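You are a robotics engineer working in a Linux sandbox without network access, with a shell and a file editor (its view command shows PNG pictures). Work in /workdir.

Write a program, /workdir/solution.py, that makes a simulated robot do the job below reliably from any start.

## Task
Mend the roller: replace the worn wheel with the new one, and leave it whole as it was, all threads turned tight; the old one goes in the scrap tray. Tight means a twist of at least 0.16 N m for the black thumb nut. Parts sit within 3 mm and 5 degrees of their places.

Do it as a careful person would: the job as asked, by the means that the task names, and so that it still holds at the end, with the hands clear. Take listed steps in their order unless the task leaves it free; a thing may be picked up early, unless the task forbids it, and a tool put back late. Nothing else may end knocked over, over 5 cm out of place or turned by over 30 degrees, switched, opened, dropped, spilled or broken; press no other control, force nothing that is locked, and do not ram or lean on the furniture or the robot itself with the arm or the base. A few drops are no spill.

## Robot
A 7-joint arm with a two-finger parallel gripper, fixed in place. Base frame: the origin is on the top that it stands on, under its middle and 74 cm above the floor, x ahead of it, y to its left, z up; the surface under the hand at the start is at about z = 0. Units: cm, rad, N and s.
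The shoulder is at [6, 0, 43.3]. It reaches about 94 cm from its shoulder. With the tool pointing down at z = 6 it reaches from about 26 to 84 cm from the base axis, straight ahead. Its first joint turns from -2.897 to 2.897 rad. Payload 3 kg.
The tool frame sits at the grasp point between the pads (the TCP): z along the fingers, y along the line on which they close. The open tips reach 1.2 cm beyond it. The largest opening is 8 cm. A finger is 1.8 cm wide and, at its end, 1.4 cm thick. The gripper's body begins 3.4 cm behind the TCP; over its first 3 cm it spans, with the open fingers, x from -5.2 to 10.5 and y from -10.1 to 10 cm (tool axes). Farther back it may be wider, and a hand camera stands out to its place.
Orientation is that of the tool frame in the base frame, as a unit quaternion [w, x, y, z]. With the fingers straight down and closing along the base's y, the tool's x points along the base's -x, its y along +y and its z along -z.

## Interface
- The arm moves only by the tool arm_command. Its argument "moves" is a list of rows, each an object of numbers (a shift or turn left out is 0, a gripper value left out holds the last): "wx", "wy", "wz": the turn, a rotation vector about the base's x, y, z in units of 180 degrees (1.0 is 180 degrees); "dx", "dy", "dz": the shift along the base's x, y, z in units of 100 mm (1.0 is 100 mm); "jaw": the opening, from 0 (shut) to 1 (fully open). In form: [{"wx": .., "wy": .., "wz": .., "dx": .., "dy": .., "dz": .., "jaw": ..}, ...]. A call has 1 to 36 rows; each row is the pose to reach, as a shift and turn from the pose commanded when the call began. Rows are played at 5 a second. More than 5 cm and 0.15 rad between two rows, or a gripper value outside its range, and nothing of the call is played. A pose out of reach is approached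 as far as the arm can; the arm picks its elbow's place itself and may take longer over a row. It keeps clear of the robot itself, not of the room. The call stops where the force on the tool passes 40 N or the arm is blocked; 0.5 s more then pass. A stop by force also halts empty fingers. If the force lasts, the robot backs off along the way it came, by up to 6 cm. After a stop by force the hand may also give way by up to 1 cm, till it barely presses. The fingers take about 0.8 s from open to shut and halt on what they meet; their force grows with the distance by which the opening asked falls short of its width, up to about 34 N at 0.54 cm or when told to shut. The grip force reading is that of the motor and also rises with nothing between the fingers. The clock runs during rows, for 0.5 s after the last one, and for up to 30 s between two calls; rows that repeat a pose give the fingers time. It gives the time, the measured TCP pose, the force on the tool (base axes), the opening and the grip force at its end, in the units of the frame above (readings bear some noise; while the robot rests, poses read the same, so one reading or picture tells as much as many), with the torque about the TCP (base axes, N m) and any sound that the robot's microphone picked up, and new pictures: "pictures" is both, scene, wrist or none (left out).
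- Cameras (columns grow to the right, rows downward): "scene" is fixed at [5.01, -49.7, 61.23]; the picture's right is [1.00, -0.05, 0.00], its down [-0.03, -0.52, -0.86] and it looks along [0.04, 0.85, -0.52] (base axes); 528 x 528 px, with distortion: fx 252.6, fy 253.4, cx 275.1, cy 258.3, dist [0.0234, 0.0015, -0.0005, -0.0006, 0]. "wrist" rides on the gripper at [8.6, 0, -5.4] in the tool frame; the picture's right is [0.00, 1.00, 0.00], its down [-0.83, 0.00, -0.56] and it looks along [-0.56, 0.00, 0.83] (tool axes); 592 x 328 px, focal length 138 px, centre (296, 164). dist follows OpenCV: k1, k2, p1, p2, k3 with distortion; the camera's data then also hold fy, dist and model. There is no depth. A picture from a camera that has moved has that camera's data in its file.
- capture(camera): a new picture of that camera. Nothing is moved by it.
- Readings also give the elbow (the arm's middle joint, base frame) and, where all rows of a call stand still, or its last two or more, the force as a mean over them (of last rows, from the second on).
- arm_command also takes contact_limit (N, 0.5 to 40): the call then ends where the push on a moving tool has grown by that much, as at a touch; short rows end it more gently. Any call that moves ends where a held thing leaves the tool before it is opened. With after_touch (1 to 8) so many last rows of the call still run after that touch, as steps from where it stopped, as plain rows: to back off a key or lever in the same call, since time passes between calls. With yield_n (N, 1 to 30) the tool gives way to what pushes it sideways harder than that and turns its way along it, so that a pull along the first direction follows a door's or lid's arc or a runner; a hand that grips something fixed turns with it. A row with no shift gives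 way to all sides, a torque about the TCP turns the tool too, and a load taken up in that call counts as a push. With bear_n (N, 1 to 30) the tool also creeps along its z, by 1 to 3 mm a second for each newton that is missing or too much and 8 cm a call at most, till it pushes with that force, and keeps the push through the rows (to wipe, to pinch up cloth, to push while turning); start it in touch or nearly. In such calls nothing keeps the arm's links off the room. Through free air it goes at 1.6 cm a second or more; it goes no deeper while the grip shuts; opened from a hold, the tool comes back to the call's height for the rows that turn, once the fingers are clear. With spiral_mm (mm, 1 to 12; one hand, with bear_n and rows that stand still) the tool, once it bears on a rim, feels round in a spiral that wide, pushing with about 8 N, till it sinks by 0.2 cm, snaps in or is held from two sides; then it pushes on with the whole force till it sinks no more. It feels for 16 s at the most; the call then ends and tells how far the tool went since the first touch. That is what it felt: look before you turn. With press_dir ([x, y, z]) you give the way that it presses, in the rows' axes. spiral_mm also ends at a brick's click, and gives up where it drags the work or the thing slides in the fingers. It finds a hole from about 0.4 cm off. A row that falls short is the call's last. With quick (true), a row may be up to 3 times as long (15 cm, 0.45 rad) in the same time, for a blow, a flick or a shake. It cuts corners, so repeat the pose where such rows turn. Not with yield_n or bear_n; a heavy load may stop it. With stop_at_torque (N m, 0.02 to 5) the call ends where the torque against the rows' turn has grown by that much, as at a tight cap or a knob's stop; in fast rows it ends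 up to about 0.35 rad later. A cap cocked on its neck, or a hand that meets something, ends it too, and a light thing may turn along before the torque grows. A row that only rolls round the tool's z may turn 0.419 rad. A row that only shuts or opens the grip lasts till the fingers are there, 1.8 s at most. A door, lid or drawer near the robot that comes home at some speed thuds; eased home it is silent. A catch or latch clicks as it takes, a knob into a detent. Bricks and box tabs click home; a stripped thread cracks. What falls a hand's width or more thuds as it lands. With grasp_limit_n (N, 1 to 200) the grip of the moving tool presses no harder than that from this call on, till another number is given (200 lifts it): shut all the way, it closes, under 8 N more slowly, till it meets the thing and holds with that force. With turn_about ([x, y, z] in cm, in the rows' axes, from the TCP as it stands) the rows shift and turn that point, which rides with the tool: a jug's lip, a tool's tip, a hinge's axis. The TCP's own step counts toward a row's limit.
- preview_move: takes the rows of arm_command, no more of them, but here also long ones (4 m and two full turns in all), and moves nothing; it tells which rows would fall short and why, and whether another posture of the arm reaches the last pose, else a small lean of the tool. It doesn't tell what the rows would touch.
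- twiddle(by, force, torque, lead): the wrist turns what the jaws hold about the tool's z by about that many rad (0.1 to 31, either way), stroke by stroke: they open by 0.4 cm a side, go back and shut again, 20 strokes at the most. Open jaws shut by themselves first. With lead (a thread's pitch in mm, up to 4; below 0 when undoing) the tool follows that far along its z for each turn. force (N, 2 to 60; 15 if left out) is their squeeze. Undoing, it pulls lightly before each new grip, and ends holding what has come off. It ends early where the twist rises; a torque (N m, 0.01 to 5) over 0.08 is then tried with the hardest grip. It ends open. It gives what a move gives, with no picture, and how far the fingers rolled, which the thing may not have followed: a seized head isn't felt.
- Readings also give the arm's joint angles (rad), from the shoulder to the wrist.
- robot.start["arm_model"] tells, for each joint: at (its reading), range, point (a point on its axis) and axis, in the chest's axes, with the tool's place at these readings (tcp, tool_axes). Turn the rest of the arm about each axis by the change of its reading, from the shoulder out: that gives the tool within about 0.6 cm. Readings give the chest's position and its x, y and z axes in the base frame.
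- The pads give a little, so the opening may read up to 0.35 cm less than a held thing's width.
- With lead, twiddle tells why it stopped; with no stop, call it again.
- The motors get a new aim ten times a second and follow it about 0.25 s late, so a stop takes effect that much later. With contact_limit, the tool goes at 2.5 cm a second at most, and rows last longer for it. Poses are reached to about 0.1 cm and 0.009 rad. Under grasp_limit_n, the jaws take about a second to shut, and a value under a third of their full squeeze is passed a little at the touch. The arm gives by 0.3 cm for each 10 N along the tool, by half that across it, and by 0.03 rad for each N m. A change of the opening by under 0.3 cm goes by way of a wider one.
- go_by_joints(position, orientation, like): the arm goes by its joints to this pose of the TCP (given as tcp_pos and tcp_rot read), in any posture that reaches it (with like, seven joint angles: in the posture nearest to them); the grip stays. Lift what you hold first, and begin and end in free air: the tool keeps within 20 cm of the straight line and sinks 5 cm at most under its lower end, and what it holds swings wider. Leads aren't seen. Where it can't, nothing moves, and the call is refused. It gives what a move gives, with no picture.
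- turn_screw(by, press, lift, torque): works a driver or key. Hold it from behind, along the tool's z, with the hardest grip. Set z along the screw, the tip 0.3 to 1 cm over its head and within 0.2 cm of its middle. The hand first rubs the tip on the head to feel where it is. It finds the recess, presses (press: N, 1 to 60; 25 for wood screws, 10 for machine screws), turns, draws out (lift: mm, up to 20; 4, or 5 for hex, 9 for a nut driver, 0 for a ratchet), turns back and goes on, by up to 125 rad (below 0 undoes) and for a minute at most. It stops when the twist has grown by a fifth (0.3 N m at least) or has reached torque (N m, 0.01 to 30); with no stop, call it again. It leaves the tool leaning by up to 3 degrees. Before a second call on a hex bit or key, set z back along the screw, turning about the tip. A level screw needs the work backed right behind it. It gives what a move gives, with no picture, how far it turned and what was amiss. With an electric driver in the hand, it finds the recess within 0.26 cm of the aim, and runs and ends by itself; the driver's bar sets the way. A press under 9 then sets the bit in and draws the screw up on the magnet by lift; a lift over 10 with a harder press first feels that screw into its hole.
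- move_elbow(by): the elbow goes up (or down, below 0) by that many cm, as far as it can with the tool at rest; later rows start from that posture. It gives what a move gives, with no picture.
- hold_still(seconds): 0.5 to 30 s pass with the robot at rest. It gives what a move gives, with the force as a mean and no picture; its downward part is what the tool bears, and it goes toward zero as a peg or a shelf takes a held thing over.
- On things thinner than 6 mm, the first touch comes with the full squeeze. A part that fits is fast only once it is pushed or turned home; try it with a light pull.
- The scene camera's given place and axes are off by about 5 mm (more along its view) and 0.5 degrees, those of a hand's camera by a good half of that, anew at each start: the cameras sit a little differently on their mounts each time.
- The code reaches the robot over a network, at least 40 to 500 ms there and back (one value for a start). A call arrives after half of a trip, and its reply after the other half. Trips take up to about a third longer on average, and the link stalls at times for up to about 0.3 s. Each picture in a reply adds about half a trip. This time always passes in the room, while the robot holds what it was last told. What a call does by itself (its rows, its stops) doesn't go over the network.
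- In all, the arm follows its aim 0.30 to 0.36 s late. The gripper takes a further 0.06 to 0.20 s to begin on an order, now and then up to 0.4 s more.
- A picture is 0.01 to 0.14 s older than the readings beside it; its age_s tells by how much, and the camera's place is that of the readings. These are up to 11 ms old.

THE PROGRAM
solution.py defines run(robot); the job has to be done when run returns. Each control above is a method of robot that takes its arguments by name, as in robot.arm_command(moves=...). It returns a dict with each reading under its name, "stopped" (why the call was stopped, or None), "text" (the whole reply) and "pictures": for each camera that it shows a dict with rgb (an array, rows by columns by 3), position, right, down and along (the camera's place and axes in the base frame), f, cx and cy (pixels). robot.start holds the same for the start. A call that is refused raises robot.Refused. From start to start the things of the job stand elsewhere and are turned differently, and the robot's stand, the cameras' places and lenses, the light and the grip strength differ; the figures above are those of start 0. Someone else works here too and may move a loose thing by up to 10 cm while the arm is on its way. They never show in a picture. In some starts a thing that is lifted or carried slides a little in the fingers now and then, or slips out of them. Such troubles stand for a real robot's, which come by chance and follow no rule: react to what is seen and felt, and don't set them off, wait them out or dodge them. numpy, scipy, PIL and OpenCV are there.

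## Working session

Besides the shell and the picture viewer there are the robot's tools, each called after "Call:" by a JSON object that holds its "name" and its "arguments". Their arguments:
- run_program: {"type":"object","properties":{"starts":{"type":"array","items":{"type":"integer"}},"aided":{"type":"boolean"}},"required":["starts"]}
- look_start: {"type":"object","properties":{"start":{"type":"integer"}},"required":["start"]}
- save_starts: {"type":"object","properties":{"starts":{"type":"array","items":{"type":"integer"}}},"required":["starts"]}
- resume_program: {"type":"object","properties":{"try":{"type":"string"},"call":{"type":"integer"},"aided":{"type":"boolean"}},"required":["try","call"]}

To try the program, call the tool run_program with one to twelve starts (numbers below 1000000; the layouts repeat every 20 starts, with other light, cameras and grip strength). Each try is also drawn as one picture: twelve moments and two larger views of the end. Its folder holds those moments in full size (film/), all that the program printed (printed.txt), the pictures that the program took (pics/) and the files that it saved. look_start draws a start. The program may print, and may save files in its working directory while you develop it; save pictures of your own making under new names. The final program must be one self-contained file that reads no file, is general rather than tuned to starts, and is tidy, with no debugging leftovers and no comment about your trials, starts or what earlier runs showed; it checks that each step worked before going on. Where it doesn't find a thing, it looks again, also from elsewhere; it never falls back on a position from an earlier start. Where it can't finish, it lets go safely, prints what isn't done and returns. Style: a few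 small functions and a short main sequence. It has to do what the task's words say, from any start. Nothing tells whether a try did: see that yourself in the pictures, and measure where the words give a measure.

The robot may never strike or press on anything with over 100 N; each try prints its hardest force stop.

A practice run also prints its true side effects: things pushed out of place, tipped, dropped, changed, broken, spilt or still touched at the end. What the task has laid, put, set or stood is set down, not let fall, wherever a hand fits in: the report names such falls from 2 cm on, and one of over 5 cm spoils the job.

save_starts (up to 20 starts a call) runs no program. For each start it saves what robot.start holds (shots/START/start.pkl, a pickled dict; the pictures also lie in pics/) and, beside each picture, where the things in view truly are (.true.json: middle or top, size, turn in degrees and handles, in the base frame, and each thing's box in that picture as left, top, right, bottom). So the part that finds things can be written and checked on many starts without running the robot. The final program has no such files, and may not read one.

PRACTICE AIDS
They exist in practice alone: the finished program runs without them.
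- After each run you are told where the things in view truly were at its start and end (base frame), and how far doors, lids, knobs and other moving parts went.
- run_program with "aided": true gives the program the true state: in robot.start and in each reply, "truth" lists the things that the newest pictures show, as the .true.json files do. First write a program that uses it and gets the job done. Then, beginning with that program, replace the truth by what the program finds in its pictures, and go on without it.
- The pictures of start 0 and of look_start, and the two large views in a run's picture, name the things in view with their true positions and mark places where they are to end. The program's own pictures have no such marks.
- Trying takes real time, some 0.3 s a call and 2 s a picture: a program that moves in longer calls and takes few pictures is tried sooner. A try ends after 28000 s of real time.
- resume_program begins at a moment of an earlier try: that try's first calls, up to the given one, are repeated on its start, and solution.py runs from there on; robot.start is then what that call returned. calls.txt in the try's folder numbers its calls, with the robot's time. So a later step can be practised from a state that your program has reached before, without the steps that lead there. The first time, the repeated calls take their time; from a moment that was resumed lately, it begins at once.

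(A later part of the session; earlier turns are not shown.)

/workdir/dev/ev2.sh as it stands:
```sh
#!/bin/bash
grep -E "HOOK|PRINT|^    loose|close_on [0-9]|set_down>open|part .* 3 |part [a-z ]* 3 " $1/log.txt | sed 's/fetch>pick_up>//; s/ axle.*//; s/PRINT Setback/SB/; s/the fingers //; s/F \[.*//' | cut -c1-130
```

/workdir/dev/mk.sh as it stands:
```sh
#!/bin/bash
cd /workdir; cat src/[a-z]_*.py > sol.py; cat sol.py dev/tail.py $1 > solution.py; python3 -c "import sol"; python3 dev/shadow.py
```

Call:
{"name": "run_program", "arguments": {"starts": [1,4,6,8,9,13,15,16], "aided": true}}

```text
start 1: the program ran to its end; ended at 1285 s after 439 calls; force stops 0; side effects: none; picture: runs/027_start1/film.png
truly, at the start (base frame, cm): new wheel middle [71.0, 30.7, 2.1], turned 164.0 degrees; brass collar middle [60.7, 21.3, 10.2], turned -135.0 degrees; black thumb nut middle [60.7, 21.3, 11.6], turned -135.0 degrees; worn wheel middle [60.7, 21.3, 8.3], turned -135.0 degrees; scrap tray top [53.6, 7.2, 0.4], turned -135.0 degrees; white breather vent middle [38.6, -8.9, 1.5], turned -135.0 degrees; junction box leaflet middle [39.4, -36.5, 13.3], turned -135.0 degrees; bypass diode middle [34.9, -5.2, 1.5], turned 45.0 degrees; bypass diode middle [38.1, -1.9, 1.5], turned -135.0 degrees; diode board middle [36.6, -6.9, 0.6], turned -135.0 degrees; bypass diode middle [31.6, -8.4, 1.5], turned -135.0 degrees; scrap tray middle [53.6, 7.2, 1.5], turned -135.0 degrees; junction box housing middle [21.1, -18.2, 2.1], turned -135.0 degrees; brass terminal block middle [29.6, 3.7, 0.5], turned -137.0 degrees; brass terminal block middle [26.0, 0.1, 0.5], turned -135.0 degrees; brass terminal block middle [33.1, 7.2, 0.5], turned -132.0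 degrees
truly, at the end (base frame, cm): new wheel middle [60.7, 21.4, 8.3], turned 162.0 degrees; brass collar middle [60.7, 21.3, 10.2], turned -126.0 degrees; black thumb nut middle [60.7, 21.3, 11.6], turned -36.0 degrees; worn wheel middle [53.0, 6.3, 1.7], turned 139.0 degrees; scrap tray top [53.0, 6.3, 0.4], turned -132.0 degrees; scrap tray middle [53.0, 6.3, 1.5], turned -132.0 degrees; bypass diode middle [38.1, -1.9, 1.5], turned -135.0 degrees; roller leaflet middle [77.8, 3.7, 13.3], turned -134.0 degrees; brass terminal block middle [33.1, 7.2, 0.5], turned -132.0 degrees; bypass diode middle [34.9, -5.2, 1.5], turned 45.0 degrees; white breather vent middle [38.6, -8.9, 1.5], turned -135.0 degrees; diode board middle [36.6, -6.9, 0.6], turned -135.0 degrees; brass terminal block middle [29.6, 3.7, 0.5], turned -137.0 degrees; bypass diode middle [31.6, -8.4, 1.5], turned -135.0 degrees; brass terminal block middle [26.0, 0.1, 0.5], turned -135.0 degrees
Setback: gremlin.
Setback: gremlin.
Setback: gremlin.
Setback: gremlin.
Setback: the hand fell short of its aim.
Setback: the fingers missed the thumb nut.
Done: the new wheel is on, the nut is tight and the worn wheel is in the scrap tray.

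start 4: the program ran to its end; ended at 932 s after 254 calls; force stops 0; side effects: none; picture: runs/027_start4/film.png
truly, at the start (base frame, cm): new wheel middle [44.1, 41.5, 1.3], turned 133.0 degrees; brass collar middle [53.6, 28.4, 10.2], turned -135.0 degrees; black thumb nut middle [53.6, 28.4, 11.6], turned -135.0 degrees; worn wheel middle [53.6, 28.4, 8.3], turned -135.0 degrees; scrap tray top [46.5, 14.3, 0.4], turned -135.0 degrees; junction box leaflet middle [32.3, -29.5, 13.3], turned -135.0 degrees; white breather vent middle [31.5, -1.8, 1.5], turned -135.0 degrees; diode board middle [29.6, 0.1, 0.6], turned -135.0 degrees; bypass diode middle [31.0, 5.2, 1.5], turned -135.0 degrees; bypass diode middle [27.8, 1.9, 1.5], turned 45.0 degrees; roller leaflet middle [69.0, 10.2, 13.3], turned -134.0 degrees; scrap tray middle [46.5, 14.3, 1.5], turned -135.0 degrees
truly, at the end (base frame, cm): new wheel middle [53.6, 28.4, 8.3], turned 133.0 degrees; brass collar middle [53.6, 28.4, 10.2], turned 179.0 degrees; black thumb nut middle [53.6, 28.4, 11.6], turned 62.0 degrees; worn wheel middle [46.7, 14.3, 1.7], turned -154.0 degrees; scrap tray top [46.6, 14.3, 0.4], turned -135.0 degrees; scrap tray middle [46.6, 14.3, 1.5], turned -135.0 degrees; roller leaflet middle [69.0, 10.2, 13.3], turned -134.0 degrees; bypass diode middle [31.0, 5.2, 1.5], turned -135.0 degrees; brass terminal block middle [26.0, 14.3, 0.5], turned -132.0 degrees; bypass diode middle [27.8, 1.9, 1.5], turned 45.0 degrees; white breather vent middle [31.5, -1.8, 1.5], turned -135.0 degrees; diode board middle [29.6, 0.1, 0.6], turned -135.0 degrees; brass terminal block middle [22.5, 10.7, 0.5], turned -137.0 degrees; roller parts board middle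 [62.8, 39.0, 1.0], turned -135.0 degrees
Setback: gremlin.
Setback: gremlin.
Setback: the brass collar left the fingers.
Done: the new wheel is on, the nut is tight and the worn wheel is in the scrap tray.

start 6: the program ran to its end; ended at 1577 s after 2457 calls; force stops 0; side effects: none; picture: runs/027_start6/film.png
truly, at the start (base frame, cm): new wheel middle [57.0, 28.5, 2.1], turned -115.0 degrees; brass collar middle [50.1, 10.7, 10.2], turned -135.0 degrees; black thumb nut middle [50.1, 10.7, 11.6], turned -135.0 degrees; worn wheel middle [50.1, 10.7, 8.3], turned -135.0 degrees; scrap tray top [43.0, -3.4, 0.4], turned -135.0 degrees; roller leaflet middle [66.0, -7.3, 13.3], turned -132.0 degrees; scrap tray middle [43.0, -3.4, 1.5], turned -135.0 degrees; white breather vent middle [28.0, -19.5, 1.5], turned -135.0 degrees; bypass diode middle [27.5, -12.5, 1.5], turned -135.0 degrees; bypass diode middle [24.3, -15.8, 1.5], turned 45.0 degrees; diode board middle [26.0, -17.5, 0.6], turned -135.0 degrees; junction box leaflet middle [28.8, -47.1, 13.3], turned -135.0 degrees
truly, at the end (base frame, cm): new wheel middle [50.1, 10.8, 8.3], turned 169.0 degrees; brass collar middle [50.1, 10.8, 10.2], turned -134.0 degrees; black thumb nut middle [17.4, 10.4, 0.7], turned -21.0 degrees; worn wheel middle [43.2, -3.4, 1.7], turned 148.0 degrees; scrap tray top [43.0, -3.4, 0.4], turned -135.0 degrees; brass terminal block middle [22.5, -3.4, 0.5], turned -132.0 degrees; scrap tray middle [43.0, -3.4, 1.5], turned -135.0 degrees; roller parts board middle [54.4, 27.9, 1.0], turned -125.0 degrees; brass terminal block middle [19.0, -6.9, 0.5], turned -137.0 degrees; bypass diode middle [27.5, -12.5, 1.5], turned -135.0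 degrees; brass terminal block middle [15.4, -10.5, 0.5], turned -135.0 degrees
Setback: gremlin.
Setback: the place is out of reach.
Setback: the place is out of reach.
Setback: the place is out of reach.
Setback: the place is out of reach.
Setback: the place is out of reach.
Setback: the place is out of reach.
Setback: the place is out of reach.
Stopped, as the place is out of reach. Not done: screw the thumb nut on tight.

start 8: the program ran to its end; ended at 1283 s after 453 calls; force stops 0; side effects: none; picture: runs/027_start8/film.png
truly, at the start (base frame, cm): new wheel middle [74.3, 37.2, 1.3], turned -36.0 degrees; brass collar middle [57.1, 17.8, 10.2], turned -135.0 degrees; black thumb nut middle [57.1, 17.8, 11.6], turned -135.0 degrees; worn wheel middle [57.1, 17.8, 8.3], turned -135.0 degrees; scrap tray top [50.1, 3.7, 0.4], turned -135.0 degrees; scrap tray middle [50.1, 3.7, 1.5], turned -135.0 degrees; bypass diode middle [34.6, -5.5, 1.5], turned -135.0 degrees; brass terminal block middle [29.6, 3.7, 0.5], turned -132.0 degrees; bypass diode middle [31.3, -8.7, 1.5], turned 45.0 degrees; white breather vent middle [35.1, -12.5, 1.5], turned -135.0 degrees; roller leaflet middle [78.9, 3.8, 13.3], turned -134.0 degrees; diode board middle [33.1, -10.5, 0.6], turned -135.0 degrees; roller parts board middle [66.3, 28.4, 1.0], turned -135.0 degrees
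truly, at the end (base frame, cm): new wheel middle [57.1, 17.8, 8.3], turned 7.0 degrees; brass collar middle [57.1, 17.8, 10.2], turned 162.0 degrees; black thumb nut middle [57.1, 17.8, 11.6], turned 19.0 degrees; worn wheel middle [48.9, 1.6, 1.7], turned 106.0 degrees; scrap tray top [48.8, 1.7, 0.4], turned -140.0 degrees; scrap tray middle [48.8, 1.7, 1.5], turned -140.0 degrees; bypass diode middle [34.6, -5.5, 1.5], turned -135.0 degrees; white breather vent middle [35.1, -12.5, 1.5], turned -135.0 degrees; bypass diode middle [31.3, -8.7, 1.5], turned 45.0 degrees; brass terminal block middle [29.6, 3.7, 0.5], turned -132.0 degrees; diode board middle [33.1, -10.5, 0.6], turned -135.0 degrees; roller leaflet middle [78.9, 3.8, 13.3], turned -134.0 degrees
Setback: gremlin.
Setback: gremlin.
Setback: gremlin.
Setback: gremlin.
Setback: the nut slides over its thread, as it does when upside down.
Done: the new wheel is on, the nut is tight and the worn wheel is in the scrap tray.

start 9: the program ran to its end; ended at 1110 s after 327 calls; force stops 0; side effects: none; picture: runs/027_start9/film.png
truly, at the start (base frame, cm): new wheel middle [67.0, 44.4, 2.1], turned -69.0 degrees; black thumb nut middle [67.7, 28.4, 11.6], turned -135.0 degrees; worn wheel middle [67.7, 28.4, 8.3], turned -135.0 degrees; scrap tray top [60.7, 14.3, 0.4], turned -135.0 degrees; brass terminal block middle [40.2, 14.3, 0.5], turned -132.0 degrees; brass terminal block middle [36.6, 10.7, 0.5], turned -137.0 degrees
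truly, at the end (base frame, cm): new wheel middle [67.8, 28.4, 8.3], turned -161.0 degrees; black thumb nut middle [67.7, 28.4, 11.6], turned 33.0 degrees; worn wheel middle [60.8, 14.3, 1.7], turned -159.0 degrees; scrap tray top [60.7, 14.3, 0.4], turned -135.0 degrees; scrap tray middle [60.7, 14.3, 1.5], turned -135.0 degrees; bypass diode middle [45.2, 5.2, 1.5], turned -135.0 degrees; brass terminal block middle [40.2, 14.3, 0.5], turned -132.0 degrees; roller leaflet middle [86.1, 13.5, 13.3], turned -136.0 degrees; bypass diode middle [41.9, 1.9, 1.5], turned 45.0 degrees; white breather vent middle [45.7, -1.8, 1.5], turned -135.0 degrees; diode board middle [43.7, 0.1, 0.6], turned -135.0 degrees; brass terminal block middle [36.6, 10.7, 0.5], turned -137.0 degrees; brass terminal block middle [33.1, 7.2, 0.5], turned -135.0 degrees; roller parts board middle [72.2, 44.1, 1.0], turned -125.0 degrees
Setback: gremlin.
Setback: the fingers missed the new wheel.
Setback: gremlin.
Done: the new wheel is on, the nut is tight and the worn wheel is in the scrap tray.

start 13: the program ran to its end; ended at 1272 s after 351 calls; force stops 0; side effects: none; picture: runs/027_start13/film.png
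truly, at the start (base frame, cm): new wheel middle [40.8, 33.1, 1.3], turned 152.0 degrees; brass collar middle [53.6, 28.4, 10.2], turned -135.0 degrees; black thumb nut middle [53.6, 28.4, 11.6], turned -135.0 degrees; worn wheel middle [53.6, 28.4, 8.3], turned -135.0 degrees; scrap tray top [46.5, 14.3, 0.4], turned -135.0 degrees
truly, at the end (base frame, cm): new wheel middle [53.6, 28.4, 8.3], turned -172.0 degrees; brass collar middle [53.6, 28.4, 10.2], turned -84.0 degrees; black thumb nut middle [53.6, 28.4, 11.6], turned 21.0 degrees; worn wheel middle [46.6, 12.7, 1.7], turned 95.0 degrees; scrap tray top [46.4, 12.8, 0.4], turned -129.0 degrees; scrap tray middle [46.4, 12.8, 1.5], turned -129.0 degrees; bypass diode middle [31.0, 5.2, 1.5], turned -135.0 degrees; brass terminal block middle [26.0, 14.3, 0.5], turned -132.0 degrees; bypass diode middle [27.8, 1.9, 1.5], turned 45.0 degrees; white breather vent middle [31.5, -1.8, 1.5], turned -135.0 degrees; roller leaflet middle [70.2, 12.0, 13.3], turned -134.0 degrees; diode board middle [29.6, 0.1, 0.6], turned -135.0 degrees; brass terminal block middle [22.5, 10.7, 0.5], turned -137.0 degrees; roller parts board middle [62.8, 39.0, 1.0], turned -135.0 degrees
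Setback: gremlin.
Setback: gremlin.
Setback: the fingers missed the worn wheel.
Done: the new wheel is on, the nut is tight and the worn wheel is in the scrap tray.

start 15: the program ran to its end; ended at 973 s after 415 calls; force stops 0; side effects: scrap tray was pushed out of place; picture: runs/027_start15/film.png
truly, at the start (base frame, cm): new wheel middle [69.1, -22.7, 1.8], turned 38.0 degrees; brass collar middle [63.0, -27.8, 10.2], turned 180.0 degrees; black thumb nut middle [63.0, -27.8, 11.6], turned 180.0 degrees; worn wheel middle [63.0, -27.8, 8.3], turned -180.0 degrees; scrap tray top [48.0, -32.8, 0.4], turned 180.0 degrees; bypass diode middle [30.6, -28.3, 1.5], turned -180.0 degrees; scrap tray middle [48.0, -32.8, 1.5], turned 180.0 degrees; brass terminal block middle [33.5, -18.3, 0.5], turned -177.0 degrees; bypass diode middle [26.0, -28.3, 1.5], turned 0.0 degrees; brass terminal block middle [28.5, -18.3, 0.5], turned 178.0 degrees; white breather vent middle [26.0, -33.6, 1.5], turned -180.0 degrees; diode board middle [26.0, -30.8, 0.6], turned -180.0 degrees; bypass diode middle [21.4, -28.3, 1.5], turned -180.0 degrees; brass terminal block middle [23.5, -18.3, 0.5], turned 180.0 degrees
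truly, at the end (base frame, cm): new wheel middle [69.1, -22.7, 1.8], turned 38.0 degrees; brass collar middle [48.5, -16.6, 0.6], turned 172.0 degrees; worn wheel middle [48.2, -7.1, 2.3], turned 135.0 degrees; scrap tray top [50.5, -10.3, 1.4], turned 80.0 degrees; scrap tray middle [50.3, -10.2, 2.5], turned 80.0 degrees; brass terminal block middle [33.5, -18.3, 0.5], turned -177.0 degrees; brass terminal block middle [28.5, -18.3, 0.5], turned 178.0 degrees; bypass diode middle [30.6, -28.3, 1.5], turned -180.0 degrees; brass terminal block middle [23.5, -18.3, 0.5], turned 180.0 degrees; bypass diode middle [26.0, -28.3, 1.5], turned 0.0 degrees
Setback: gremlin.
Setback: gremlin.
Setback: gremlin.
Setback: the fingers met something beside the worn wheel.
Setback: the fingers met something beside the worn wheel.
Setback: the fingers met something beside the worn wheel.
Setback: the fingers met something beside the worn wheel.
Setback: the fingers met something beside the worn wheel.
Setback: the fingers met something beside the worn wheel.
Setback: the fingers missed the worn wheel.
Stopped, as the fingers missed the worn wheel. Not done: put the worn wheel in the scrap tray; fit the new wheel; fit the collar; screw the thumb nut on tight.

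start 16: the program ran to its end; ended at 1073 s after 405 calls; force stops 0; side effects: lift wheel on the floor; picture: runs/027_start16/film.png
truly, at the start (base frame, cm): new wheel middle [57.0, 39.0, 1.8], turned -34.0 degrees; brass collar middle [53.6, 28.4, 10.2], turned -135.0 degrees; black thumb nut middle [53.6, 28.4, 11.6], turned -135.0 degrees; worn wheel middle [53.6, 28.4, 8.3], turned -135.0 degrees; scrap tray top [46.5, 14.3, 0.4], turned -135.0 degrees; brass terminal block middle [26.0, 14.3, 0.5], turned -132.0 degrees
truly, at the end (base frame, cm): brass collar middle [39.2, 40.0, 0.6], turned -118.0 degrees; black thumb nut middle [43.9, 44.9, 0.7], turned -98.0 degrees; worn wheel middle [46.6, 14.3, 1.7], turned -86.0 degrees; scrap tray top [46.5, 14.3, 0.4], turned -135.0 degrees; scrap tray middle [46.5, 14.3, 1.5], turned -135.0 degrees; bypass diode middle [31.0, 5.2, 1.5], turned -135.0 degrees; brass terminal block middle [26.0, 14.3, 0.5], turned -132.0 degrees; roller leaflet middle [74.9, 15.9, 13.3], turned -138.0 degrees; bypass diode middle [27.8, 1.9, 1.5], turned 45.0 degrees; white breather vent middle [31.5, -1.8, 1.5], turned -135.0 degrees; diode board middle [29.6, 0.1, 0.6], turned -135.0 degrees; brass terminal block middle [22.5, 10.7, 0.5], turned -137.0 degrees; bypass diode middle [24.5, -1.3, 1.5], turned -135.0 degrees; brass terminal block middle [19.0, 7.2, 0.5], turned -135.0 degrees; roller parts board middle [64.7, 38.4, 1.0], turned -138.0 degrees
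Setback: gremlin.
Setback: gremlin.
Setback: the new wheel left the fingers.
Setback: the new wheel left the fingers.
Setback: the new wheel left the fingers.
Setback: the new wheel is nowhere to be seen.
Setback: the new wheel is nowhere to be seen.
Setback: the new wheel is nowhere to be seen.
Setback: the new wheel is nowhere to be seen.
Stopped, as the new wheel is nowhere to be seen. Not done: fit the new wheel; fit the collar; screw the thumb nut on tight.
```

```bash
cd /workdir; dev/ev2.sh runs/027_start15 | awk '/HOOK dropped worn/{f=1} f' | head -24; echo; dev/ev2.sh runs/027_start16 | awk '/loose new/{f=1} f' | head -30;  grep -B2 "left the tool" runs/027_start16/log.txt | cut -c1-150
```

```text
HOOK dropped worn wheel at [ 57.81 -28.75] lean -0.32 -> ([43.7, -35.6, 1.7], 180)
SB: gremlin.
    loose worn wheel 2 [ 43.68 -35.57   1.33] tilt 7 match 0.70
    loose worn wheel 2 [ 43.56 -35.55   1.48] tilt 1 match 0.74
    part worn wheel 3 [ 43.6  -35.51   1.52] tilt 4 match 0.75
SB: met something beside the worn wheel.
    loose worn wheel 2 [ 43.77 -35.58   1.26] tilt 8 match 0.70
    loose worn wheel 2 [ 43.62 -35.64   1.58] tilt 6 match 0.72
    part worn wheel 3 [ 43.6  -35.58   1.5 ] tilt 1 match 0.73
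SB: met something beside the worn wheel.
    loose worn wheel 2 [ 43.66 -35.54   1.26] tilt 7 match 0.70
    loose worn wheel 2 [ 43.54 -35.59   1.54] tilt 6 match 0.73
    part worn wheel 3 [ 43.47 -35.5    1.53] tilt 2 match 0.72
SB: met something beside the worn wheel.
    loose worn wheel 2 [ 43.67 -35.56   1.33] tilt 7 match 0.69
    loose worn wheel 2 [ 43.56 -35.61   1.55] tilt 6 match 0.72
    part worn wheel 3 [ 43.56 -35.54   1.45] tilt 3 match 0.74
SB: met something beside the worn wheel.
    loose worn wheel 2 [ 43.69 -35.58   1.25] tilt 6 match 0.68
    loose worn wheel 2 [ 43.55 -35.61   1.54] tilt 6 match 0.73
    part worn wheel 3 [ 43.52 -35.53   1.59] tilt 1 match 0.72
SB: met something beside the worn wheel.
    loose worn wheel 2 [ 43.68 -35.58   1.37] tilt 7 match 0.68
    loose worn wheel 2 [ 43.6  -35.65   1.54] tilt 6 match 0.73

    loose new wheel 2 [56.97 38.92  1.94] tilt 11 match 0.88
    part new wheel 3 [56.96 38.94  1.85] tilt 12 match 0.88
117 grip>close_on 1 438.8 [56.89, 38.89, 2.88] gap 5.15 
HOOK dropped new wheel at [55.68 38.34] lean 0.09 -> ([59.3, 44.5, 2.6], 166)
SB: gremlin.
    loose new wheel 2 [59.34 44.46  2.57] tilt 13 match 0.91
    part new wheel 3 [59.33 44.44  2.62] tilt 14 match 0.91
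139 grip>close_on 1 483.9 [59.28, 44.45, 3.67] gap 5.16 
SB: the new wheel left the fingers.
    loose new wheel 2 [59.23 44.49  2.55] tilt 13 match 0.91
    part new wheel 3 [59.23 44.48  2.57] tilt 14 match 0.91
157 grip>close_on 1 522.9 [59.21, 44.56, 3.64] gap 5.16 
169 fetch>park>set_down>open 1 548.8 [37.96, 47.91, 2.35] gap 6.39 
    loose new wheel 2 [38.19 48.09  1.41] tilt 1 match 0.91
    part new wheel 3 [38.18 48.09  1.32] tilt 1 match 0.90
186 grip>close_on 1 583.6 [38.2, 48.1, 2.39] gap 5.14 
SB: the new wheel left the fingers.
    loose new wheel 2 [17.96 50.51  1.35] tilt 3 match 0.89
    part new wheel 3 [17.91 50.46  1.28] tilt 1 match 0.87
206 grip>close_on 1 626.2 [18.2, 50.13, 2.32] gap 5.0 
SB: the new wheel left the fingers.
SB: the new wheel is nowhere to be seen.
SB: the new wheel is nowhere to be seen.
SB: the new wheel is nowhere to be seen.
SB: the new wheel is nowhere to be seen.
PRINT Stopped, as the new wheel is nowhere to be seen. Not done: fit the new wheel; fit the collar; screw the thumb nut on tight.
138 fetch>pick_up 12 482.0 [59.28, 44.45, 3.67] gap 6.85 F [0.1, 0.6, -0.2]  
139 fetch>pick_up>grip>close_on 1 483.9 [59.28, 44.45, 3.67] gap 5.16 F [-0.8, 0.0, 0.3]  
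140 fetch>pick_up>rise 5 486.1 [59.21, 44.47, 6.69] gap 1.58 F [1.2, 0.9, 0.7]  stopped in row 5: the held thing left the tool; the commande
--
186 fetch>pick_up>grip>close_on 1 583.6 [38.2, 48.1, 2.39] gap 5.14 F [0.6, -0.5, 0.7]  
187 fetch>pick_up>rise 6 585.8 [38.22, 48.09, 5.34] gap 5.14 F [-0.1, 0.7, -0.7]  
188 mount>slide_on>travel>travel 6 588.5 [38.23, 48.07, 16.94] gap 1.64 F [-0.3, 0.3, 0.6]  stopped in row 6: the held thing left the tool; the comman
--
206 fetch>pick_up>grip>close_on 1 626.2 [18.2, 50.13, 2.32] gap 5.0 F [-0.3, -0.4, -0.8]  
207 fetch>pick_up>rise 6 628.3 [18.12, 50.17, 5.25] gap 5.0 F [-0.3, -0.1, -1.2]  
208 fetch>park>look_at>travel>travel 6 631.0 [18.17, 50.13, 16.9] gap 1.58 F [-0.5, -0.3, -0.4]  stopped in row 6: the held thing left the tool; the c
```

```bash
cd /workdir && dev/mk.sh
```

```text
(no output)
```

Call:
{"name": "run_program", "arguments": {"starts": [40,41,42,43,44,46,48,49,50,51,52,53]}}

```text
start 40: the program ran to its end; ended at 840 s after 199 calls; force stops 0; side effects: none; picture: runs/028_start40/film.png
truly, at the start (base frame, cm): new wheel middle [48.2, 23.3, 1.9], turned 1.0 degrees; brass collar middle [53.6, 21.3, 10.2], turned -135.0 degrees; black thumb nut middle [53.6, 21.3, 11.6], turned -135.0 degrees; worn wheel middle [53.6, 21.3, 8.3], turned -135.0 degrees; scrap tray top [46.5, 7.2, 0.4], turned -135.0 degrees; brass terminal block middle [26.0, 7.2, 0.5], turned -132.0 degrees; scrap tray middle [46.5, 7.2, 1.5], turned -135.0 degrees
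truly, at the end (base frame, cm): new wheel middle [53.6, 21.4, 8.3], turned 41.0 degrees; brass collar middle [53.6, 21.3, 10.2], turned -138.0 degrees; black thumb nut middle [53.6, 21.3, 11.6], turned 31.0 degrees; worn wheel middle [46.6, 7.2, 1.7], turned -148.0 degrees; scrap tray top [46.5, 7.2, 0.4], turned -135.0 degrees; scrap tray middle [46.5, 7.2, 1.5], turned -135.0 degrees; bypass diode middle [31.0, -1.9, 1.5], turned -135.0 degrees; roller leaflet middle [72.3, 5.7, 13.3], turned -136.0 degrees; brass terminal block middle [26.0, 7.2, 0.5], turned -132.0 degrees; bypass diode middle [27.8, -5.2, 1.5], turned 45.0 degrees; white breather vent middle [31.5, -8.9, 1.5], turned -135.0 degrees; diode board middle [29.6, -6.9, 0.6], turned -135.0 degrees; brass terminal block middle [22.5, 3.7, 0.5], turned -137.0 degrees; roller parts board middle [62.8, 31.9, 1.0], turned -135.0 degrees
Setback: the brass collar is no longer where it lay.
Done: the new wheel is on, the nut is tight and the worn wheel is in the scrap tray.

start 41: the program ran to its end; ended at 718 s after 161 calls; force stops 0; side effects: none; picture: runs/028_start41/film.png
truly, at the start (base frame, cm): new wheel middle [71.0, 30.7, 2.1], turned 164.0 degrees; brass collar middle [60.7, 21.3, 10.2], turned -135.0 degrees; black thumb nut middle [60.7, 21.3, 11.6], turned -135.0 degrees; worn wheel middle [60.7, 21.3, 8.3], turned -135.0 degrees; scrap tray top [53.6, 7.2, 0.4], turned -135.0 degrees; scrap tray middle [53.6, 7.2, 1.5], turned -135.0 degrees; bypass diode middle [38.1, -1.9, 1.5], turned -135.0 degrees; white breather vent middle [38.6, -8.9, 1.5], turned -135.0 degrees; roller leaflet middle [77.8, 3.7, 13.3], turned -134.0 degrees; bypass diode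 middle [34.9, -5.2, 1.5], turned 45.0 degrees; diode board middle [36.6, -6.9, 0.6], turned -135.0 degrees; bypass diode middle [31.6, -8.4, 1.5], turned -135.0 degrees; brass terminal block middle [33.1, 7.2, 0.5], turned -132.0 degrees; brass terminal block middle [29.6, 3.7, 0.5], turned -137.0 degrees; brass terminal block middle [26.0, 0.1, 0.5], turned -135.0 degrees
truly, at the end (base frame, cm): new wheel middle [60.7, 21.3, 8.3], turned 129.0 degrees; brass collar middle [60.7, 21.4, 10.2], turned -134.0 degrees; black thumb nut middle [60.7, 21.3, 11.6], turned 19.0 degrees; worn wheel middle [53.7, 7.3, 1.7], turned -101.0 degrees; scrap tray top [53.6, 7.2, 0.4], turned -135.0 degrees; scrap tray middle [53.6, 7.2, 1.5], turned -135.0 degrees; roller leaflet middle [77.8, 3.7, 13.3], turned -134.0 degrees; bypass diode middle [38.1, -1.9, 1.5], turned -135.0 degrees; brass terminal block middle [33.1, 7.2, 0.5], turned -132.0 degrees; bypass diode middle [34.9, -5.2, 1.5], turned 45.0 degrees; white breather vent middle [38.6, -8.9, 1.5], turned -135.0 degrees; diode board middle [36.6, -6.9, 0.6], turned -135.0 degrees; brass terminal block middle [29.6, 3.7, 0.5], turned -137.0 degrees; bypass diode middle [31.6, -8.4, 1.5], turned -135.0 degrees; brass terminal block middle [26.0, 0.1, 0.5], turned -135.0 degrees
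Done: the new wheel is on, the nut is tight and the worn wheel is in the scrap tray.

start 42: the program ran to its end; ended at 770 s after 170 calls; force stops 0; side effects: none; picture: runs/028_start42/film.png
truly, at the start (base frame, cm): new wheel middle [70.7, 36.3, 2.1], turned 7.0 degrees; black thumb nut middle [64.2, 24.9, 11.6], turned -135.0 degrees; worn wheel middle [64.2, 24.9, 8.3], turned -135.0 degrees; scrap tray top [57.1, 10.7, 0.4], turned -135.0 degrees; brass terminal block middle [36.6, 10.7, 0.5], turned -132.0 degrees
truly, at the end (base frame, cm): new wheel middle [64.2, 24.9, 8.3], turned -29.0 degrees; black thumb nut middle [64.2, 24.9, 11.6], turned 41.0 degrees; worn wheel middle [57.3, 10.5, 1.7], turned 154.0 degrees; scrap tray top [57.1, 10.7, 0.4], turned -135.0 degrees; scrap tray middle [57.1, 10.7, 1.5], turned -135.0 degrees; roller leaflet middle [78.7, 6.3, 13.3], turned -135.0 degrees; bypass diode middle [41.6, 1.6, 1.5], turned -135.0 degrees; brass terminal block middle [36.6, 10.7, 0.5], turned -132.0 degrees; bypass diode middle [38.4, -1.6, 1.5], turned 45.0 degrees; white breather vent middle [42.1, -5.4, 1.5], turned -135.0 degrees; diode board middle [40.2, -3.4, 0.6], turned -135.0 degrees; brass terminal block middle [33.1, 7.2, 0.5], turned -137.0 degrees; brass terminal block middle [29.6, 3.7, 0.5], turned -135.0 degrees; roller parts board middle [75.2, 34.8, 1.0], turned -152.0 degrees
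Setback: the brass collar is no longer where it lay.
Done: the new wheel is on, the nut is tight and the worn wheel is in the scrap tray.

start 43: the program ran to its end; ended at 715 s after 161 calls; force stops 0; side effects: none; picture: runs/028_start43/film.png
truly, at the start (base frame, cm): new wheel middle [67.7, 44.2, 2.1], turned -46.0 degrees; black thumb nut middle [53.6, 28.4, 11.6], turned -135.0 degrees; worn wheel middle [53.6, 28.4, 8.3], turned -135.0 degrees; scrap tray top [46.5, 14.3, 0.4], turned -135.0 degrees; scrap tray middle [46.5, 14.3, 1.5], turned -135.0 degrees; brass terminal block middle [26.0, 14.3, 0.5], turned -132.0 degrees; brass terminal block middle [22.5, 10.7, 0.5], turned -137.0 degrees; bypass diode middle [31.0, 5.2, 1.5], turned -135.0 degrees
truly, at the end (base frame, cm): new wheel middle [53.6, 28.4, 8.3], turned -53.0 degrees; black thumb nut middle [53.6, 28.4, 11.6], turned 27.0 degrees; worn wheel middle [46.4, 14.4, 1.7], turned -91.0 degrees; scrap tray top [46.5, 14.3, 0.4], turned -135.0 degrees; scrap tray middle [46.5, 14.3, 1.5], turned -135.0 degrees; bypass diode middle [31.0, 5.2, 1.5], turned -135.0 degrees; roller leaflet middle [74.5, 13.6, 13.3], turned -134.0 degrees; white breather vent middle [31.5, -1.8, 1.5], turned -135.0 degrees; brass terminal block middle [26.0, 14.3, 0.5], turned -132.0 degrees; bypass diode middle [27.8, 1.9, 1.5], turned 45.0 degrees; diode board middle [29.6, 0.1, 0.6], turned -135.0 degrees; brass terminal block middle [22.5, 10.7, 0.5], turned -137.0 degrees; bypass diode middle [24.5, -1.3, 1.5], turned -135.0 degrees; brass terminal block middle [19.0, 7.2, 0.5], turned -135.0 degrees
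Done: the new wheel is on, the nut is tight and the worn wheel is in the scrap tray.

start 44: the program ran to its end; ended at 885 s after 252 calls; force stops 0; side effects: none; picture: runs/028_start44/film.png
truly, at the start (base frame, cm): new wheel middle [44.1, 41.5, 1.3], turned 133.0 degrees; brass collar middle [53.6, 28.4, 10.2], turned -135.0 degrees; black thumb nut middle [53.6, 28.4, 11.6], turned -135.0 degrees; worn wheel middle [53.6, 28.4, 8.3], turned -135.0 degrees; scrap tray top [46.5, 14.3, 0.4], turned -135.0 degrees; scrap tray middle [46.5, 14.3, 1.5], turned -135.0 degrees; roller leaflet middle [69.0, 10.2, 13.3], turned -134.0 degrees; bypass diode middle [31.0, 5.2, 1.5], turned -135.0 degrees
truly, at the end (base frame, cm): new wheel middle [53.6, 28.4, 8.3], turned 69.0 degrees; brass collar middle [53.6, 28.4, 10.2], turned -136.0 degrees; black thumb nut middle [53.6, 28.4, 11.6], turned 27.0 degrees; worn wheel middle [44.5, 11.7, 1.7], turned 1.0 degrees; scrap tray top [44.4, 11.7, 0.4], turned -116.0 degrees; scrap tray middle [44.4, 11.7, 1.5], turned -116.0 degrees; bypass diode middle [31.0, 5.2, 1.5], turned -135.0 degrees; brass terminal block middle [26.0, 14.3, 0.5], turned -132.0 degrees; bypass diode middle [27.8, 1.9, 1.5], turned 45.0 degrees; white breather vent middle [31.5, -1.8, 1.5], turned -135.0 degrees; diode board middle [29.6, 0.1, 0.6], turned -135.0 degrees; roller leaflet middle [69.0, 10.2, 13.3], turned -134.0 degrees; brass terminal block middle [22.5, 10.7, 0.5], turned -137.0 degrees; bypass diode middle [24.5, -1.3, 1.5], turned -135.0 degrees; brass terminal block middle [19.0, 7.2, 0.5], turned -135.0 degrees
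Setback: the worn wheel left the fingers.
Setback: the fingers missed the worn wheel.
Setback: the fingers missed the worn wheel.
Setback: the worn wheel left the fingers.
Setback: the new wheel left the fingers.
Done: the new wheel is on, the nut is tight and the worn wheel is in the scrap tray.

start 46: the program ran to its end; ended at 737 s after 166 calls; force stops 0; side effects: none; picture: runs/028_start46/film.png
truly, at the start (base frame, cm): new wheel middle [57.0, 28.5, 2.1], turned -115.0 degrees; brass collar middle [50.1, 10.7, 10.2], turned -135.0 degrees; black thumb nut middle [50.1, 10.7, 11.6], turned -135.0 degrees; worn wheel middle [50.1, 10.7, 8.3], turned -135.0 degrees; scrap tray top [43.0, -3.4, 0.4], turned -135.0 degrees; roller parts board middle [54.4, 27.9, 1.0], turned -125.0 degrees
truly, at the end (base frame, cm): new wheel middle [50.1, 10.8, 8.3], turned 171.0 degrees; brass collar middle [50.1, 10.7, 10.2], turned -133.0 degrees; black thumb nut middle [50.1, 10.7, 11.6], turned 48.0 degrees; worn wheel middle [43.1, -3.6, 1.7], turned 163.0 degrees; scrap tray top [43.0, -3.5, 0.4], turned -135.0 degrees; scrap tray middle [43.0, -3.5, 1.5], turned -135.0 degrees; bypass diode middle [27.5, -12.5, 1.5], turned -135.0 degrees; roller leaflet middle [66.0, -7.3, 13.3], turned -132.0 degrees; brass terminal block middle [22.5, -3.4, 0.5], turned -132.0 degrees; bypass diode middle [24.3, -15.8, 1.5], turned 45.0 degrees; white breather vent middle [28.0, -19.5, 1.5], turned -135.0 degrees; diode board middle [26.0, -17.5, 0.6], turned -135.0 degrees; brass terminal block middle [19.0, -6.9, 0.5], turned -137.0 degrees; bypass diode middle [21.0, -19.0, 1.5], turned -135.0 degrees
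Done: the new wheel is on, the nut is tight and the worn wheel is in the scrap tray.

start 48: the program ran to its end; ended at 804 s after 206 calls; force stops 0; side effects: none; picture: runs/028_start48/film.png
truly, at the start (base frame, cm): new wheel middle [74.3, 37.2, 1.3], turned -36.0 degrees; brass collar middle [57.1, 17.8, 10.2], turned -135.0 degrees; black thumb nut middle [57.1, 17.8, 11.6], turned -135.0 degrees; worn wheel middle [57.1, 17.8, 8.3], turned -135.0 degrees; scrap tray top [50.1, 3.7, 0.4], turned -135.0 degrees; white breather vent middle [35.1, -12.5, 1.5], turned -135.0 degrees; bypass diode middle [34.6, -5.5, 1.5], turned -135.0 degrees; bypass diode middle [31.3, -8.7, 1.5], turned 45.0 degrees; diode board middle [33.1, -10.5, 0.6], turned -135.0 degrees; bypass diode middle [28.1, -12.0, 1.5], turned -135.0 degrees; junction box leaflet middle [35.8, -40.1, 13.3], turned -135.0 degrees; scrap tray middle [50.1, 3.7, 1.5], turned -135.0 degrees; brass terminal block middle [26.0, 0.1, 0.5], turned -137.0 degrees; brass terminal block middle [29.6, 3.7, 0.5], turned -132.0 degrees; brass terminal block middle [22.5, -3.4, 0.5], turned -135.0 degrees; brass terminal block middle [18.9, -6.9, 0.5], turned -131.0 degrees
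truly, at the end (base frame, cm): new wheel middle [57.2, 17.8, 8.3], turned -75.0 degrees; black thumb nut middle [57.1, 17.8, 11.6], turned 35.0 degrees; worn wheel middle [50.0, 3.9, 1.7], turned -73.0 degrees; scrap tray top [50.1, 3.7, 0.4], turned -135.0 degrees; scrap tray middle [50.1, 3.7, 1.5], turned -135.0 degrees; bypass diode middle [34.6, -5.5, 1.5], turned -135.0 degrees; roller leaflet middle [78.9, 3.8, 13.3], turned -134.0 degrees; white breather vent middle [35.1, -12.5, 1.5], turned -135.0 degrees; brass terminal block middle [29.6, 3.7, 0.5], turned -132.0 degrees; bypass diode middle [31.3, -8.7, 1.5], turned 45.0 degrees; diode board middle [33.1, -10.5, 0.6], turned -135.0 degrees; brass terminal block middle [26.0, 0.1, 0.5], turned -137.0 degrees; bypass diode middle [28.1, -12.0, 1.5], turned -135.0 degrees; brass terminal block middle [22.5, -3.4, 0.5], turned -135.0 degrees; roller parts board middle [66.3, 28.4, 1.0], turned -135.0 degrees
Done: the new wheel is on, the nut is tight and the worn wheel is in the scrap tray.

start 49: the program ran to its end; ended at 703 s after 173 calls; force stops 0; side effects: none; picture: runs/028_start49/film.png
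truly, at the start (base frame, cm): new wheel middle [67.0, 44.4, 2.1], turned -69.0 degrees; brass collar middle [67.7, 28.4, 10.2], turned -135.0 degrees; black thumb nut middle [67.7, 28.4, 11.6], turned -135.0 degrees; worn wheel middle [67.7, 28.4, 8.3], turned -135.0 degrees; scrap tray top [60.7, 14.3, 0.4], turned -135.0 degrees; brass terminal block middle [40.2, 14.3, 0.5], turned -132.0 degrees; scrap tray middle [60.7, 14.3, 1.5], turned -135.0 degrees; brass terminal block middle [36.6, 10.7, 0.5], turned -137.0 degrees; bypass diode middle [45.2, 5.2, 1.5], turned -135.0 degrees; bypass diode middle [41.9, 1.9, 1.5], turned 45.0 degrees; brass terminal block middle [33.1, 7.2, 0.5], turned -135.0 degrees; diode board middle [43.7, 0.1, 0.6], turned -135.0 degrees; white breather vent middle [45.7, -1.8, 1.5], turned -135.0 degrees; roller parts board middle [72.2, 44.1, 1.0], turned -125.0 degrees; bypass diode middle [38.7, -1.4, 1.5], turned -135.0 degrees; brass terminal block middle [29.6, 3.7, 0.5], turned -131.0 degrees
truly, at the end (base frame, cm): new wheel middle [67.7, 28.4, 8.3], turned -84.0 degrees; brass collar middle [67.8, 28.4, 10.2], turned -131.0 degrees; black thumb nut middle [67.7, 28.4, 11.6], turned -158.0 degrees; worn wheel middle [60.8, 14.3, 1.7], turned -159.0 degrees; scrap tray top [60.7, 14.3, 0.4], turned -135.0 degrees; scrap tray middle [60.7, 14.3, 1.5], turned -135.0 degrees; bypass diode middle [45.2, 5.2, 1.5], turned -135.0 degrees; roller leaflet middle [86.1, 13.5, 13.3], turned -136.0 degrees; brass terminal block middle [40.2, 14.3, 0.5], turned -132.0 degrees; bypass diode middle [41.9, 1.9, 1.5], turned 45.0 degrees; white breather vent middle [45.7, -1.8, 1.5], turned -135.0 degrees; diode board middle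 [43.7, 0.1, 0.6], turned -135.0 degrees; brass terminal block middle [36.6, 10.7, 0.5], turned -137.0 degrees; bypass diode middle [38.7, -1.4, 1.5], turned -135.0 degrees; brass terminal block middle [33.1, 7.2, 0.5], turned -135.0 degrees; roller parts board middle [72.2, 44.2, 1.0], turned -125.0 degrees
Done: the new wheel is on, the nut is tight and the worn wheel is in the scrap tray.

start 50: the program ran to its end; ended at 757 s after 187 calls; force stops 0; side effects: none; picture: runs/028_start50/film.png
truly, at the start (base frame, cm): new wheel middle [68.5, 25.7, 1.9], turned 68.0 degrees; brass collar middle [53.6, 21.3, 10.2], turned -135.0 degrees; black thumb nut middle [53.6, 21.3, 11.6], turned -135.0 degrees; worn wheel middle [53.6, 21.3, 8.3], turned -135.0 degrees; scrap tray top [46.5, 7.2, 0.4], turned -135.0 degrees; white breather vent middle [31.5, -8.9, 1.5], turned -135.0 degrees; bypass diode middle [31.0, -1.9, 1.5], turned -135.0 degrees; bypass diode middle [27.8, -5.2, 1.5], turned 45.0 degrees; diode board middle [29.6, -6.9, 0.6], turned -135.0 degrees; bypass diode middle [24.5, -8.4, 1.5], turned -135.0 degrees; scrap tray middle [46.5, 7.2, 1.5], turned -135.0 degrees; junction box leaflet middle [32.3, -36.5, 13.3], turned -135.0 degrees; brass terminal block middle [26.0, 7.2, 0.5], turned -132.0 degrees; brass terminal block middle [22.5, 3.7, 0.5], turned -137.0 degrees; roller leaflet middle [70.9, 3.4, 13.3], turned -134.0 degrees; brass terminal block middle [19.0, 0.1, 0.5], turned -135.0 degrees
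truly, at the end (base frame, cm): new wheel middle [53.6, 21.3, 8.3], turned -171.0 degrees; brass collar middle [53.6, 21.3, 10.2], turned -133.0 degrees; black thumb nut middle [53.6, 21.3, 11.6], turned 19.0 degrees; worn wheel middle [46.6, 7.3, 1.7], turned -58.0 degrees; scrap tray top [46.6, 7.2, 0.4], turned -135.0 degrees; scrap tray middle [46.6, 7.2, 1.5], turned -135.0 degrees; roller leaflet middle [70.9, 3.4, 13.3], turned -134.0 degrees; bypass diode middle [31.0, -1.9, 1.5], turned -135.0 degrees; white breather vent middle [31.5, -8.9, 1.5], turned -135.0 degrees; brass terminal block middle [26.0, 7.2, 0.5], turned -132.0 degrees; bypass diode middle [27.8, -5.2, 1.5], turned 45.0 degrees; diode board middle [29.6, -6.9, 0.6], turned -135.0 degrees; brass terminal block middle [22.5, 3.7, 0.5], turned -137.0 degrees; bypass diode middle [24.5, -8.4, 1.5], turned -135.0 degrees; roller parts board middle [59.4, 31.4, 1.0], turned -121.0 degrees; brass terminal block middle [19.0, 0.1, 0.5], turned -135.0 degrees
Done: the new wheel is on, the nut is tight and the worn wheel is in the scrap tray.

start 51: the program ran to its end; ended at 831 s after 181 calls; force stops 0; side effects: none; picture: runs/028_start51/film.png
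truly, at the start (base frame, cm): new wheel middle [63.0, -23.7, 2.1], turned 17.0 degrees; black thumb nut middle [53.0, -22.8, 11.6], turned 180.0 degrees; worn wheel middle [53.0, -22.8, 8.3], turned -180.0 degrees; scrap tray top [38.0, -27.8, 0.4], turned 180.0 degrees; scrap tray middle [38.0, -27.8, 1.5], turned 180.0 degrees; brass terminal block middle [23.5, -13.3, 0.5], turned -177.0 degrees
truly, at the end (base frame, cm): new wheel middle [53.0, -22.8, 8.3], turned -46.0 degrees; black thumb nut middle [53.0, -22.8, 11.6], turned -10.0 degrees; worn wheel middle [38.0, -27.8, 1.7], turned 92.0 degrees; scrap tray top [38.0, -27.8, 0.4], turned -180.0 degrees; scrap tray middle [38.0, -27.8, 1.5], turned -180.0 degrees; roller leaflet middle [49.1, -47.1, 13.3], turned 180.0 degrees; bypass diode middle [20.6, -23.3, 1.5], turned -180.0 degrees; brass terminal block middle [23.5, -13.3, 0.5], turned -177.0 degrees; bypass diode middle [16.0, -23.3, 1.5], turned 0.0 degrees; white breather vent middle [16.0, -28.6, 1.5], turned -180.0 degrees; diode board middle [16.0, -25.8, 0.6], turned -180.0 degrees; brass terminal block middle [18.5, -13.3, 0.5], turned 178.0 degrees; bypass diode middle [11.4, -23.3, 1.5], turned -180.0 degrees; brass terminal block middle [13.5, -13.3, 0.5], turned 180.0 degrees; roller parts board middle [67.0, -23.4, 1.0], turned 164.0 degrees; brass terminal block middle [8.5, -13.3, 0.5], turned -176.0 degrees
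Setback: the brass collar left the fingers.
Done: the new wheel is on, the nut is tight and the worn wheel is in the scrap tray.

start 52: the program ran to its end; ended at 769 s after 160 calls; force stops 0; side effects: none; picture: runs/028_start52/film.png
truly, at the start (base frame, cm): new wheel middle [20.8, 68.4, 2.1], turned -3.0 degrees; brass collar middle [32.8, 53.0, 10.2], turned -90.0 degrees; black thumb nut middle [32.8, 53.0, 11.6], turned -90.0 degrees; worn wheel middle [32.8, 53.0, 8.3], turned -90.0 degrees; scrap tray top [37.8, 38.0, 0.4], turned -90.0 degrees; white breather vent middle [38.6, 16.0, 1.5], turned -90.0 degrees; bypass diode middle [33.3, 20.6, 1.5], turned -90.0 degrees; bypass diode middle [33.3, 16.0, 1.5], turned 90.0 degrees; diode board middle [35.8, 16.0, 0.6], turned -90.0 degrees; bypass diode middle [33.3, 11.4, 1.5], turned -90.0 degrees; roller leaflet middle [56.1, 45.1, 13.3], turned -89.0 degrees; junction box leaflet middle [58.7, -3.0, 13.3], turned -90.0 degrees; scrap tray middle [37.8, 38.0, 1.5], turned -90.0 degrees; brass terminal block middle [23.3, 23.5, 0.5], turned -87.0 degrees; brass terminal block middle [23.3, 18.5, 0.5], turned -92.0 degrees; brass terminal block middle [23.3, 13.5, 0.5], turned -90.0 degrees
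truly, at the end (base frame, cm): new wheel middle [32.8, 53.0, 8.3], turned -93.0 degrees; brass collar middle [32.8, 53.0, 10.2], turned -87.0 degrees; black thumb nut middle [32.8, 53.0, 11.6], turned 93.0 degrees; worn wheel middle [38.1, 37.9, 1.7], turned -148.0 degrees; scrap tray top [37.8, 38.0, 0.4], turned -90.0 degrees; scrap tray middle [37.8, 38.0, 1.5], turned -90.0 degrees; roller leaflet middle [56.1, 45.1, 13.3], turned -89.0 degrees; bypass diode middle [33.3, 20.6, 1.5], turned -90.0 degrees; brass terminal block middle [23.3, 23.5, 0.5], turned -87.0 degrees; bypass diode middle [33.3, 16.0, 1.5], turned 90.0 degrees; white breather vent middle [38.6, 16.0, 1.5], turned -90.0 degrees; diode board middle [35.8, 16.0, 0.6], turned -90.0 degrees
Done: the new wheel is on, the nut is tight and the worn wheel is in the scrap tray.

start 53: the program ran to its end; ended at 752 s after 160 calls; force stops 0; side effects: none; picture: runs/028_start53/film.png
truly, at the start (base frame, cm): new wheel middle [40.8, 33.1, 1.3], turned 152.0 degrees; brass collar middle [53.6, 28.4, 10.2], turned -135.0 degrees; black thumb nut middle [53.6, 28.4, 11.6], turned -135.0 degrees; worn wheel middle [53.6, 28.4, 8.3], turned -135.0 degrees; scrap tray top [46.5, 14.3, 0.4], turned -135.0 degrees; junction box leaflet middle [32.3, -29.5, 13.3], turned -135.0 degrees; white breather vent middle [31.5, -1.8, 1.5], turned -135.0 degrees; roller leaflet middle [70.2, 12.0, 13.3], turned -134.0 degrees; bypass diode middle [31.0, 5.2, 1.5], turned -135.0 degrees; diode board middle [29.6, 0.1, 0.6], turned -135.0 degrees; bypass diode middle [27.8, 1.9, 1.5], turned 45.0 degrees; scrap tray middle [46.5, 14.3, 1.5], turned -135.0 degrees; bypass diode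 middle [24.5, -1.3, 1.5], turned -135.0 degrees
truly, at the end (base frame, cm): new wheel middle [53.6, 28.4, 8.3], turned 171.0 degrees; black thumb nut middle [53.6, 28.4, 11.6], turned 27.0 degrees; worn wheel middle [46.7, 14.3, 1.7], turned 154.0 degrees; scrap tray top [46.5, 14.3, 0.4], turned -135.0 degrees; scrap tray middle [46.5, 14.3, 1.5], turned -135.0 degrees; bypass diode middle [31.0, 5.2, 1.5], turned -135.0 degrees; brass terminal block middle [26.0, 14.3, 0.5], turned -132.0 degrees; roller leaflet middle [70.2, 12.0, 13.3], turned -134.0 degrees; bypass diode middle [27.8, 1.9, 1.5], turned 45.0 degrees; white breather vent middle [31.5, -1.8, 1.5], turned -135.0 degrees; diode board middle [29.6, 0.1, 0.6], turned -135.0 degrees; brass terminal block middle [22.5, 10.7, 0.5], turned -137.0 degrees; brass terminal block middle [19.0, 7.2, 0.5], turned -135.0 degrees; brass terminal block middle [15.4, 3.7, 0.5], turned -131.0 degrees; roller parts board middle [62.8, 39.0, 1.0], turned -135.0 degrees
Done: the new wheel is on, the nut is tight and the worn wheel is in the scrap tray.
```

```bash
cd /workdir && ls && ls runs | tail -15 && cat dev/mk.sh && cat dev/ev.sh && wc -l src/*.py
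```

```text
dev
pics
runs
shots
sol.py
solution.py
src
src_v1
src_v2
start0
v
027_start6
027_start8
027_start9
028_start40
028_start41
028_start42
028_start43
028_start44
028_start46
028_start48
028_start49
028_start50
028_start51
028_start52
028_start53
#!/bin/bash
cd /workdir; cat src/[a-z]_*.py > sol.py; cat sol.py dev/tail.py $1 > solution.py; python3 -c "import sol"; python3 dev/shadow.py
#!/bin/bash
# short event list of runs
for d in "$@"; do echo "== $d $(grep -c PIC $d/log.txt) pics, spirals $(grep -c 'slide_on>work' $d/log.txt), parks $(grep -c 'park>look_at>look' $d/log.txt), previews $(grep -c PREVIEW $d/log.txt), loose $(grep '^    loose' $d/log.txt | awk '{printf "%s/%s ", $(NF-2), $NF}'), seats $(grep -A1 'mount>look' $d/log.txt | grep part | sed 's/.*\[//; s/\]//' | awk '{printf "%s/%s ", $3, $NF}'), rolled $(grep 'tighten>work' $d/log.txt | sed 's/.*\] //' | awk '{s+=$1} END {print s}')"; grep -E "PRINT|Error|HOOK" $d/log.txt | grep -v "PRINT Done" | cut -c1-200; done
   63 src/a_head.py
  116 src/b_view.py
  193 src/c_fit.py
  156 src/d_bench.py
  121 src/e_arm.py
  372 src/f_job.py
 1021 total
```

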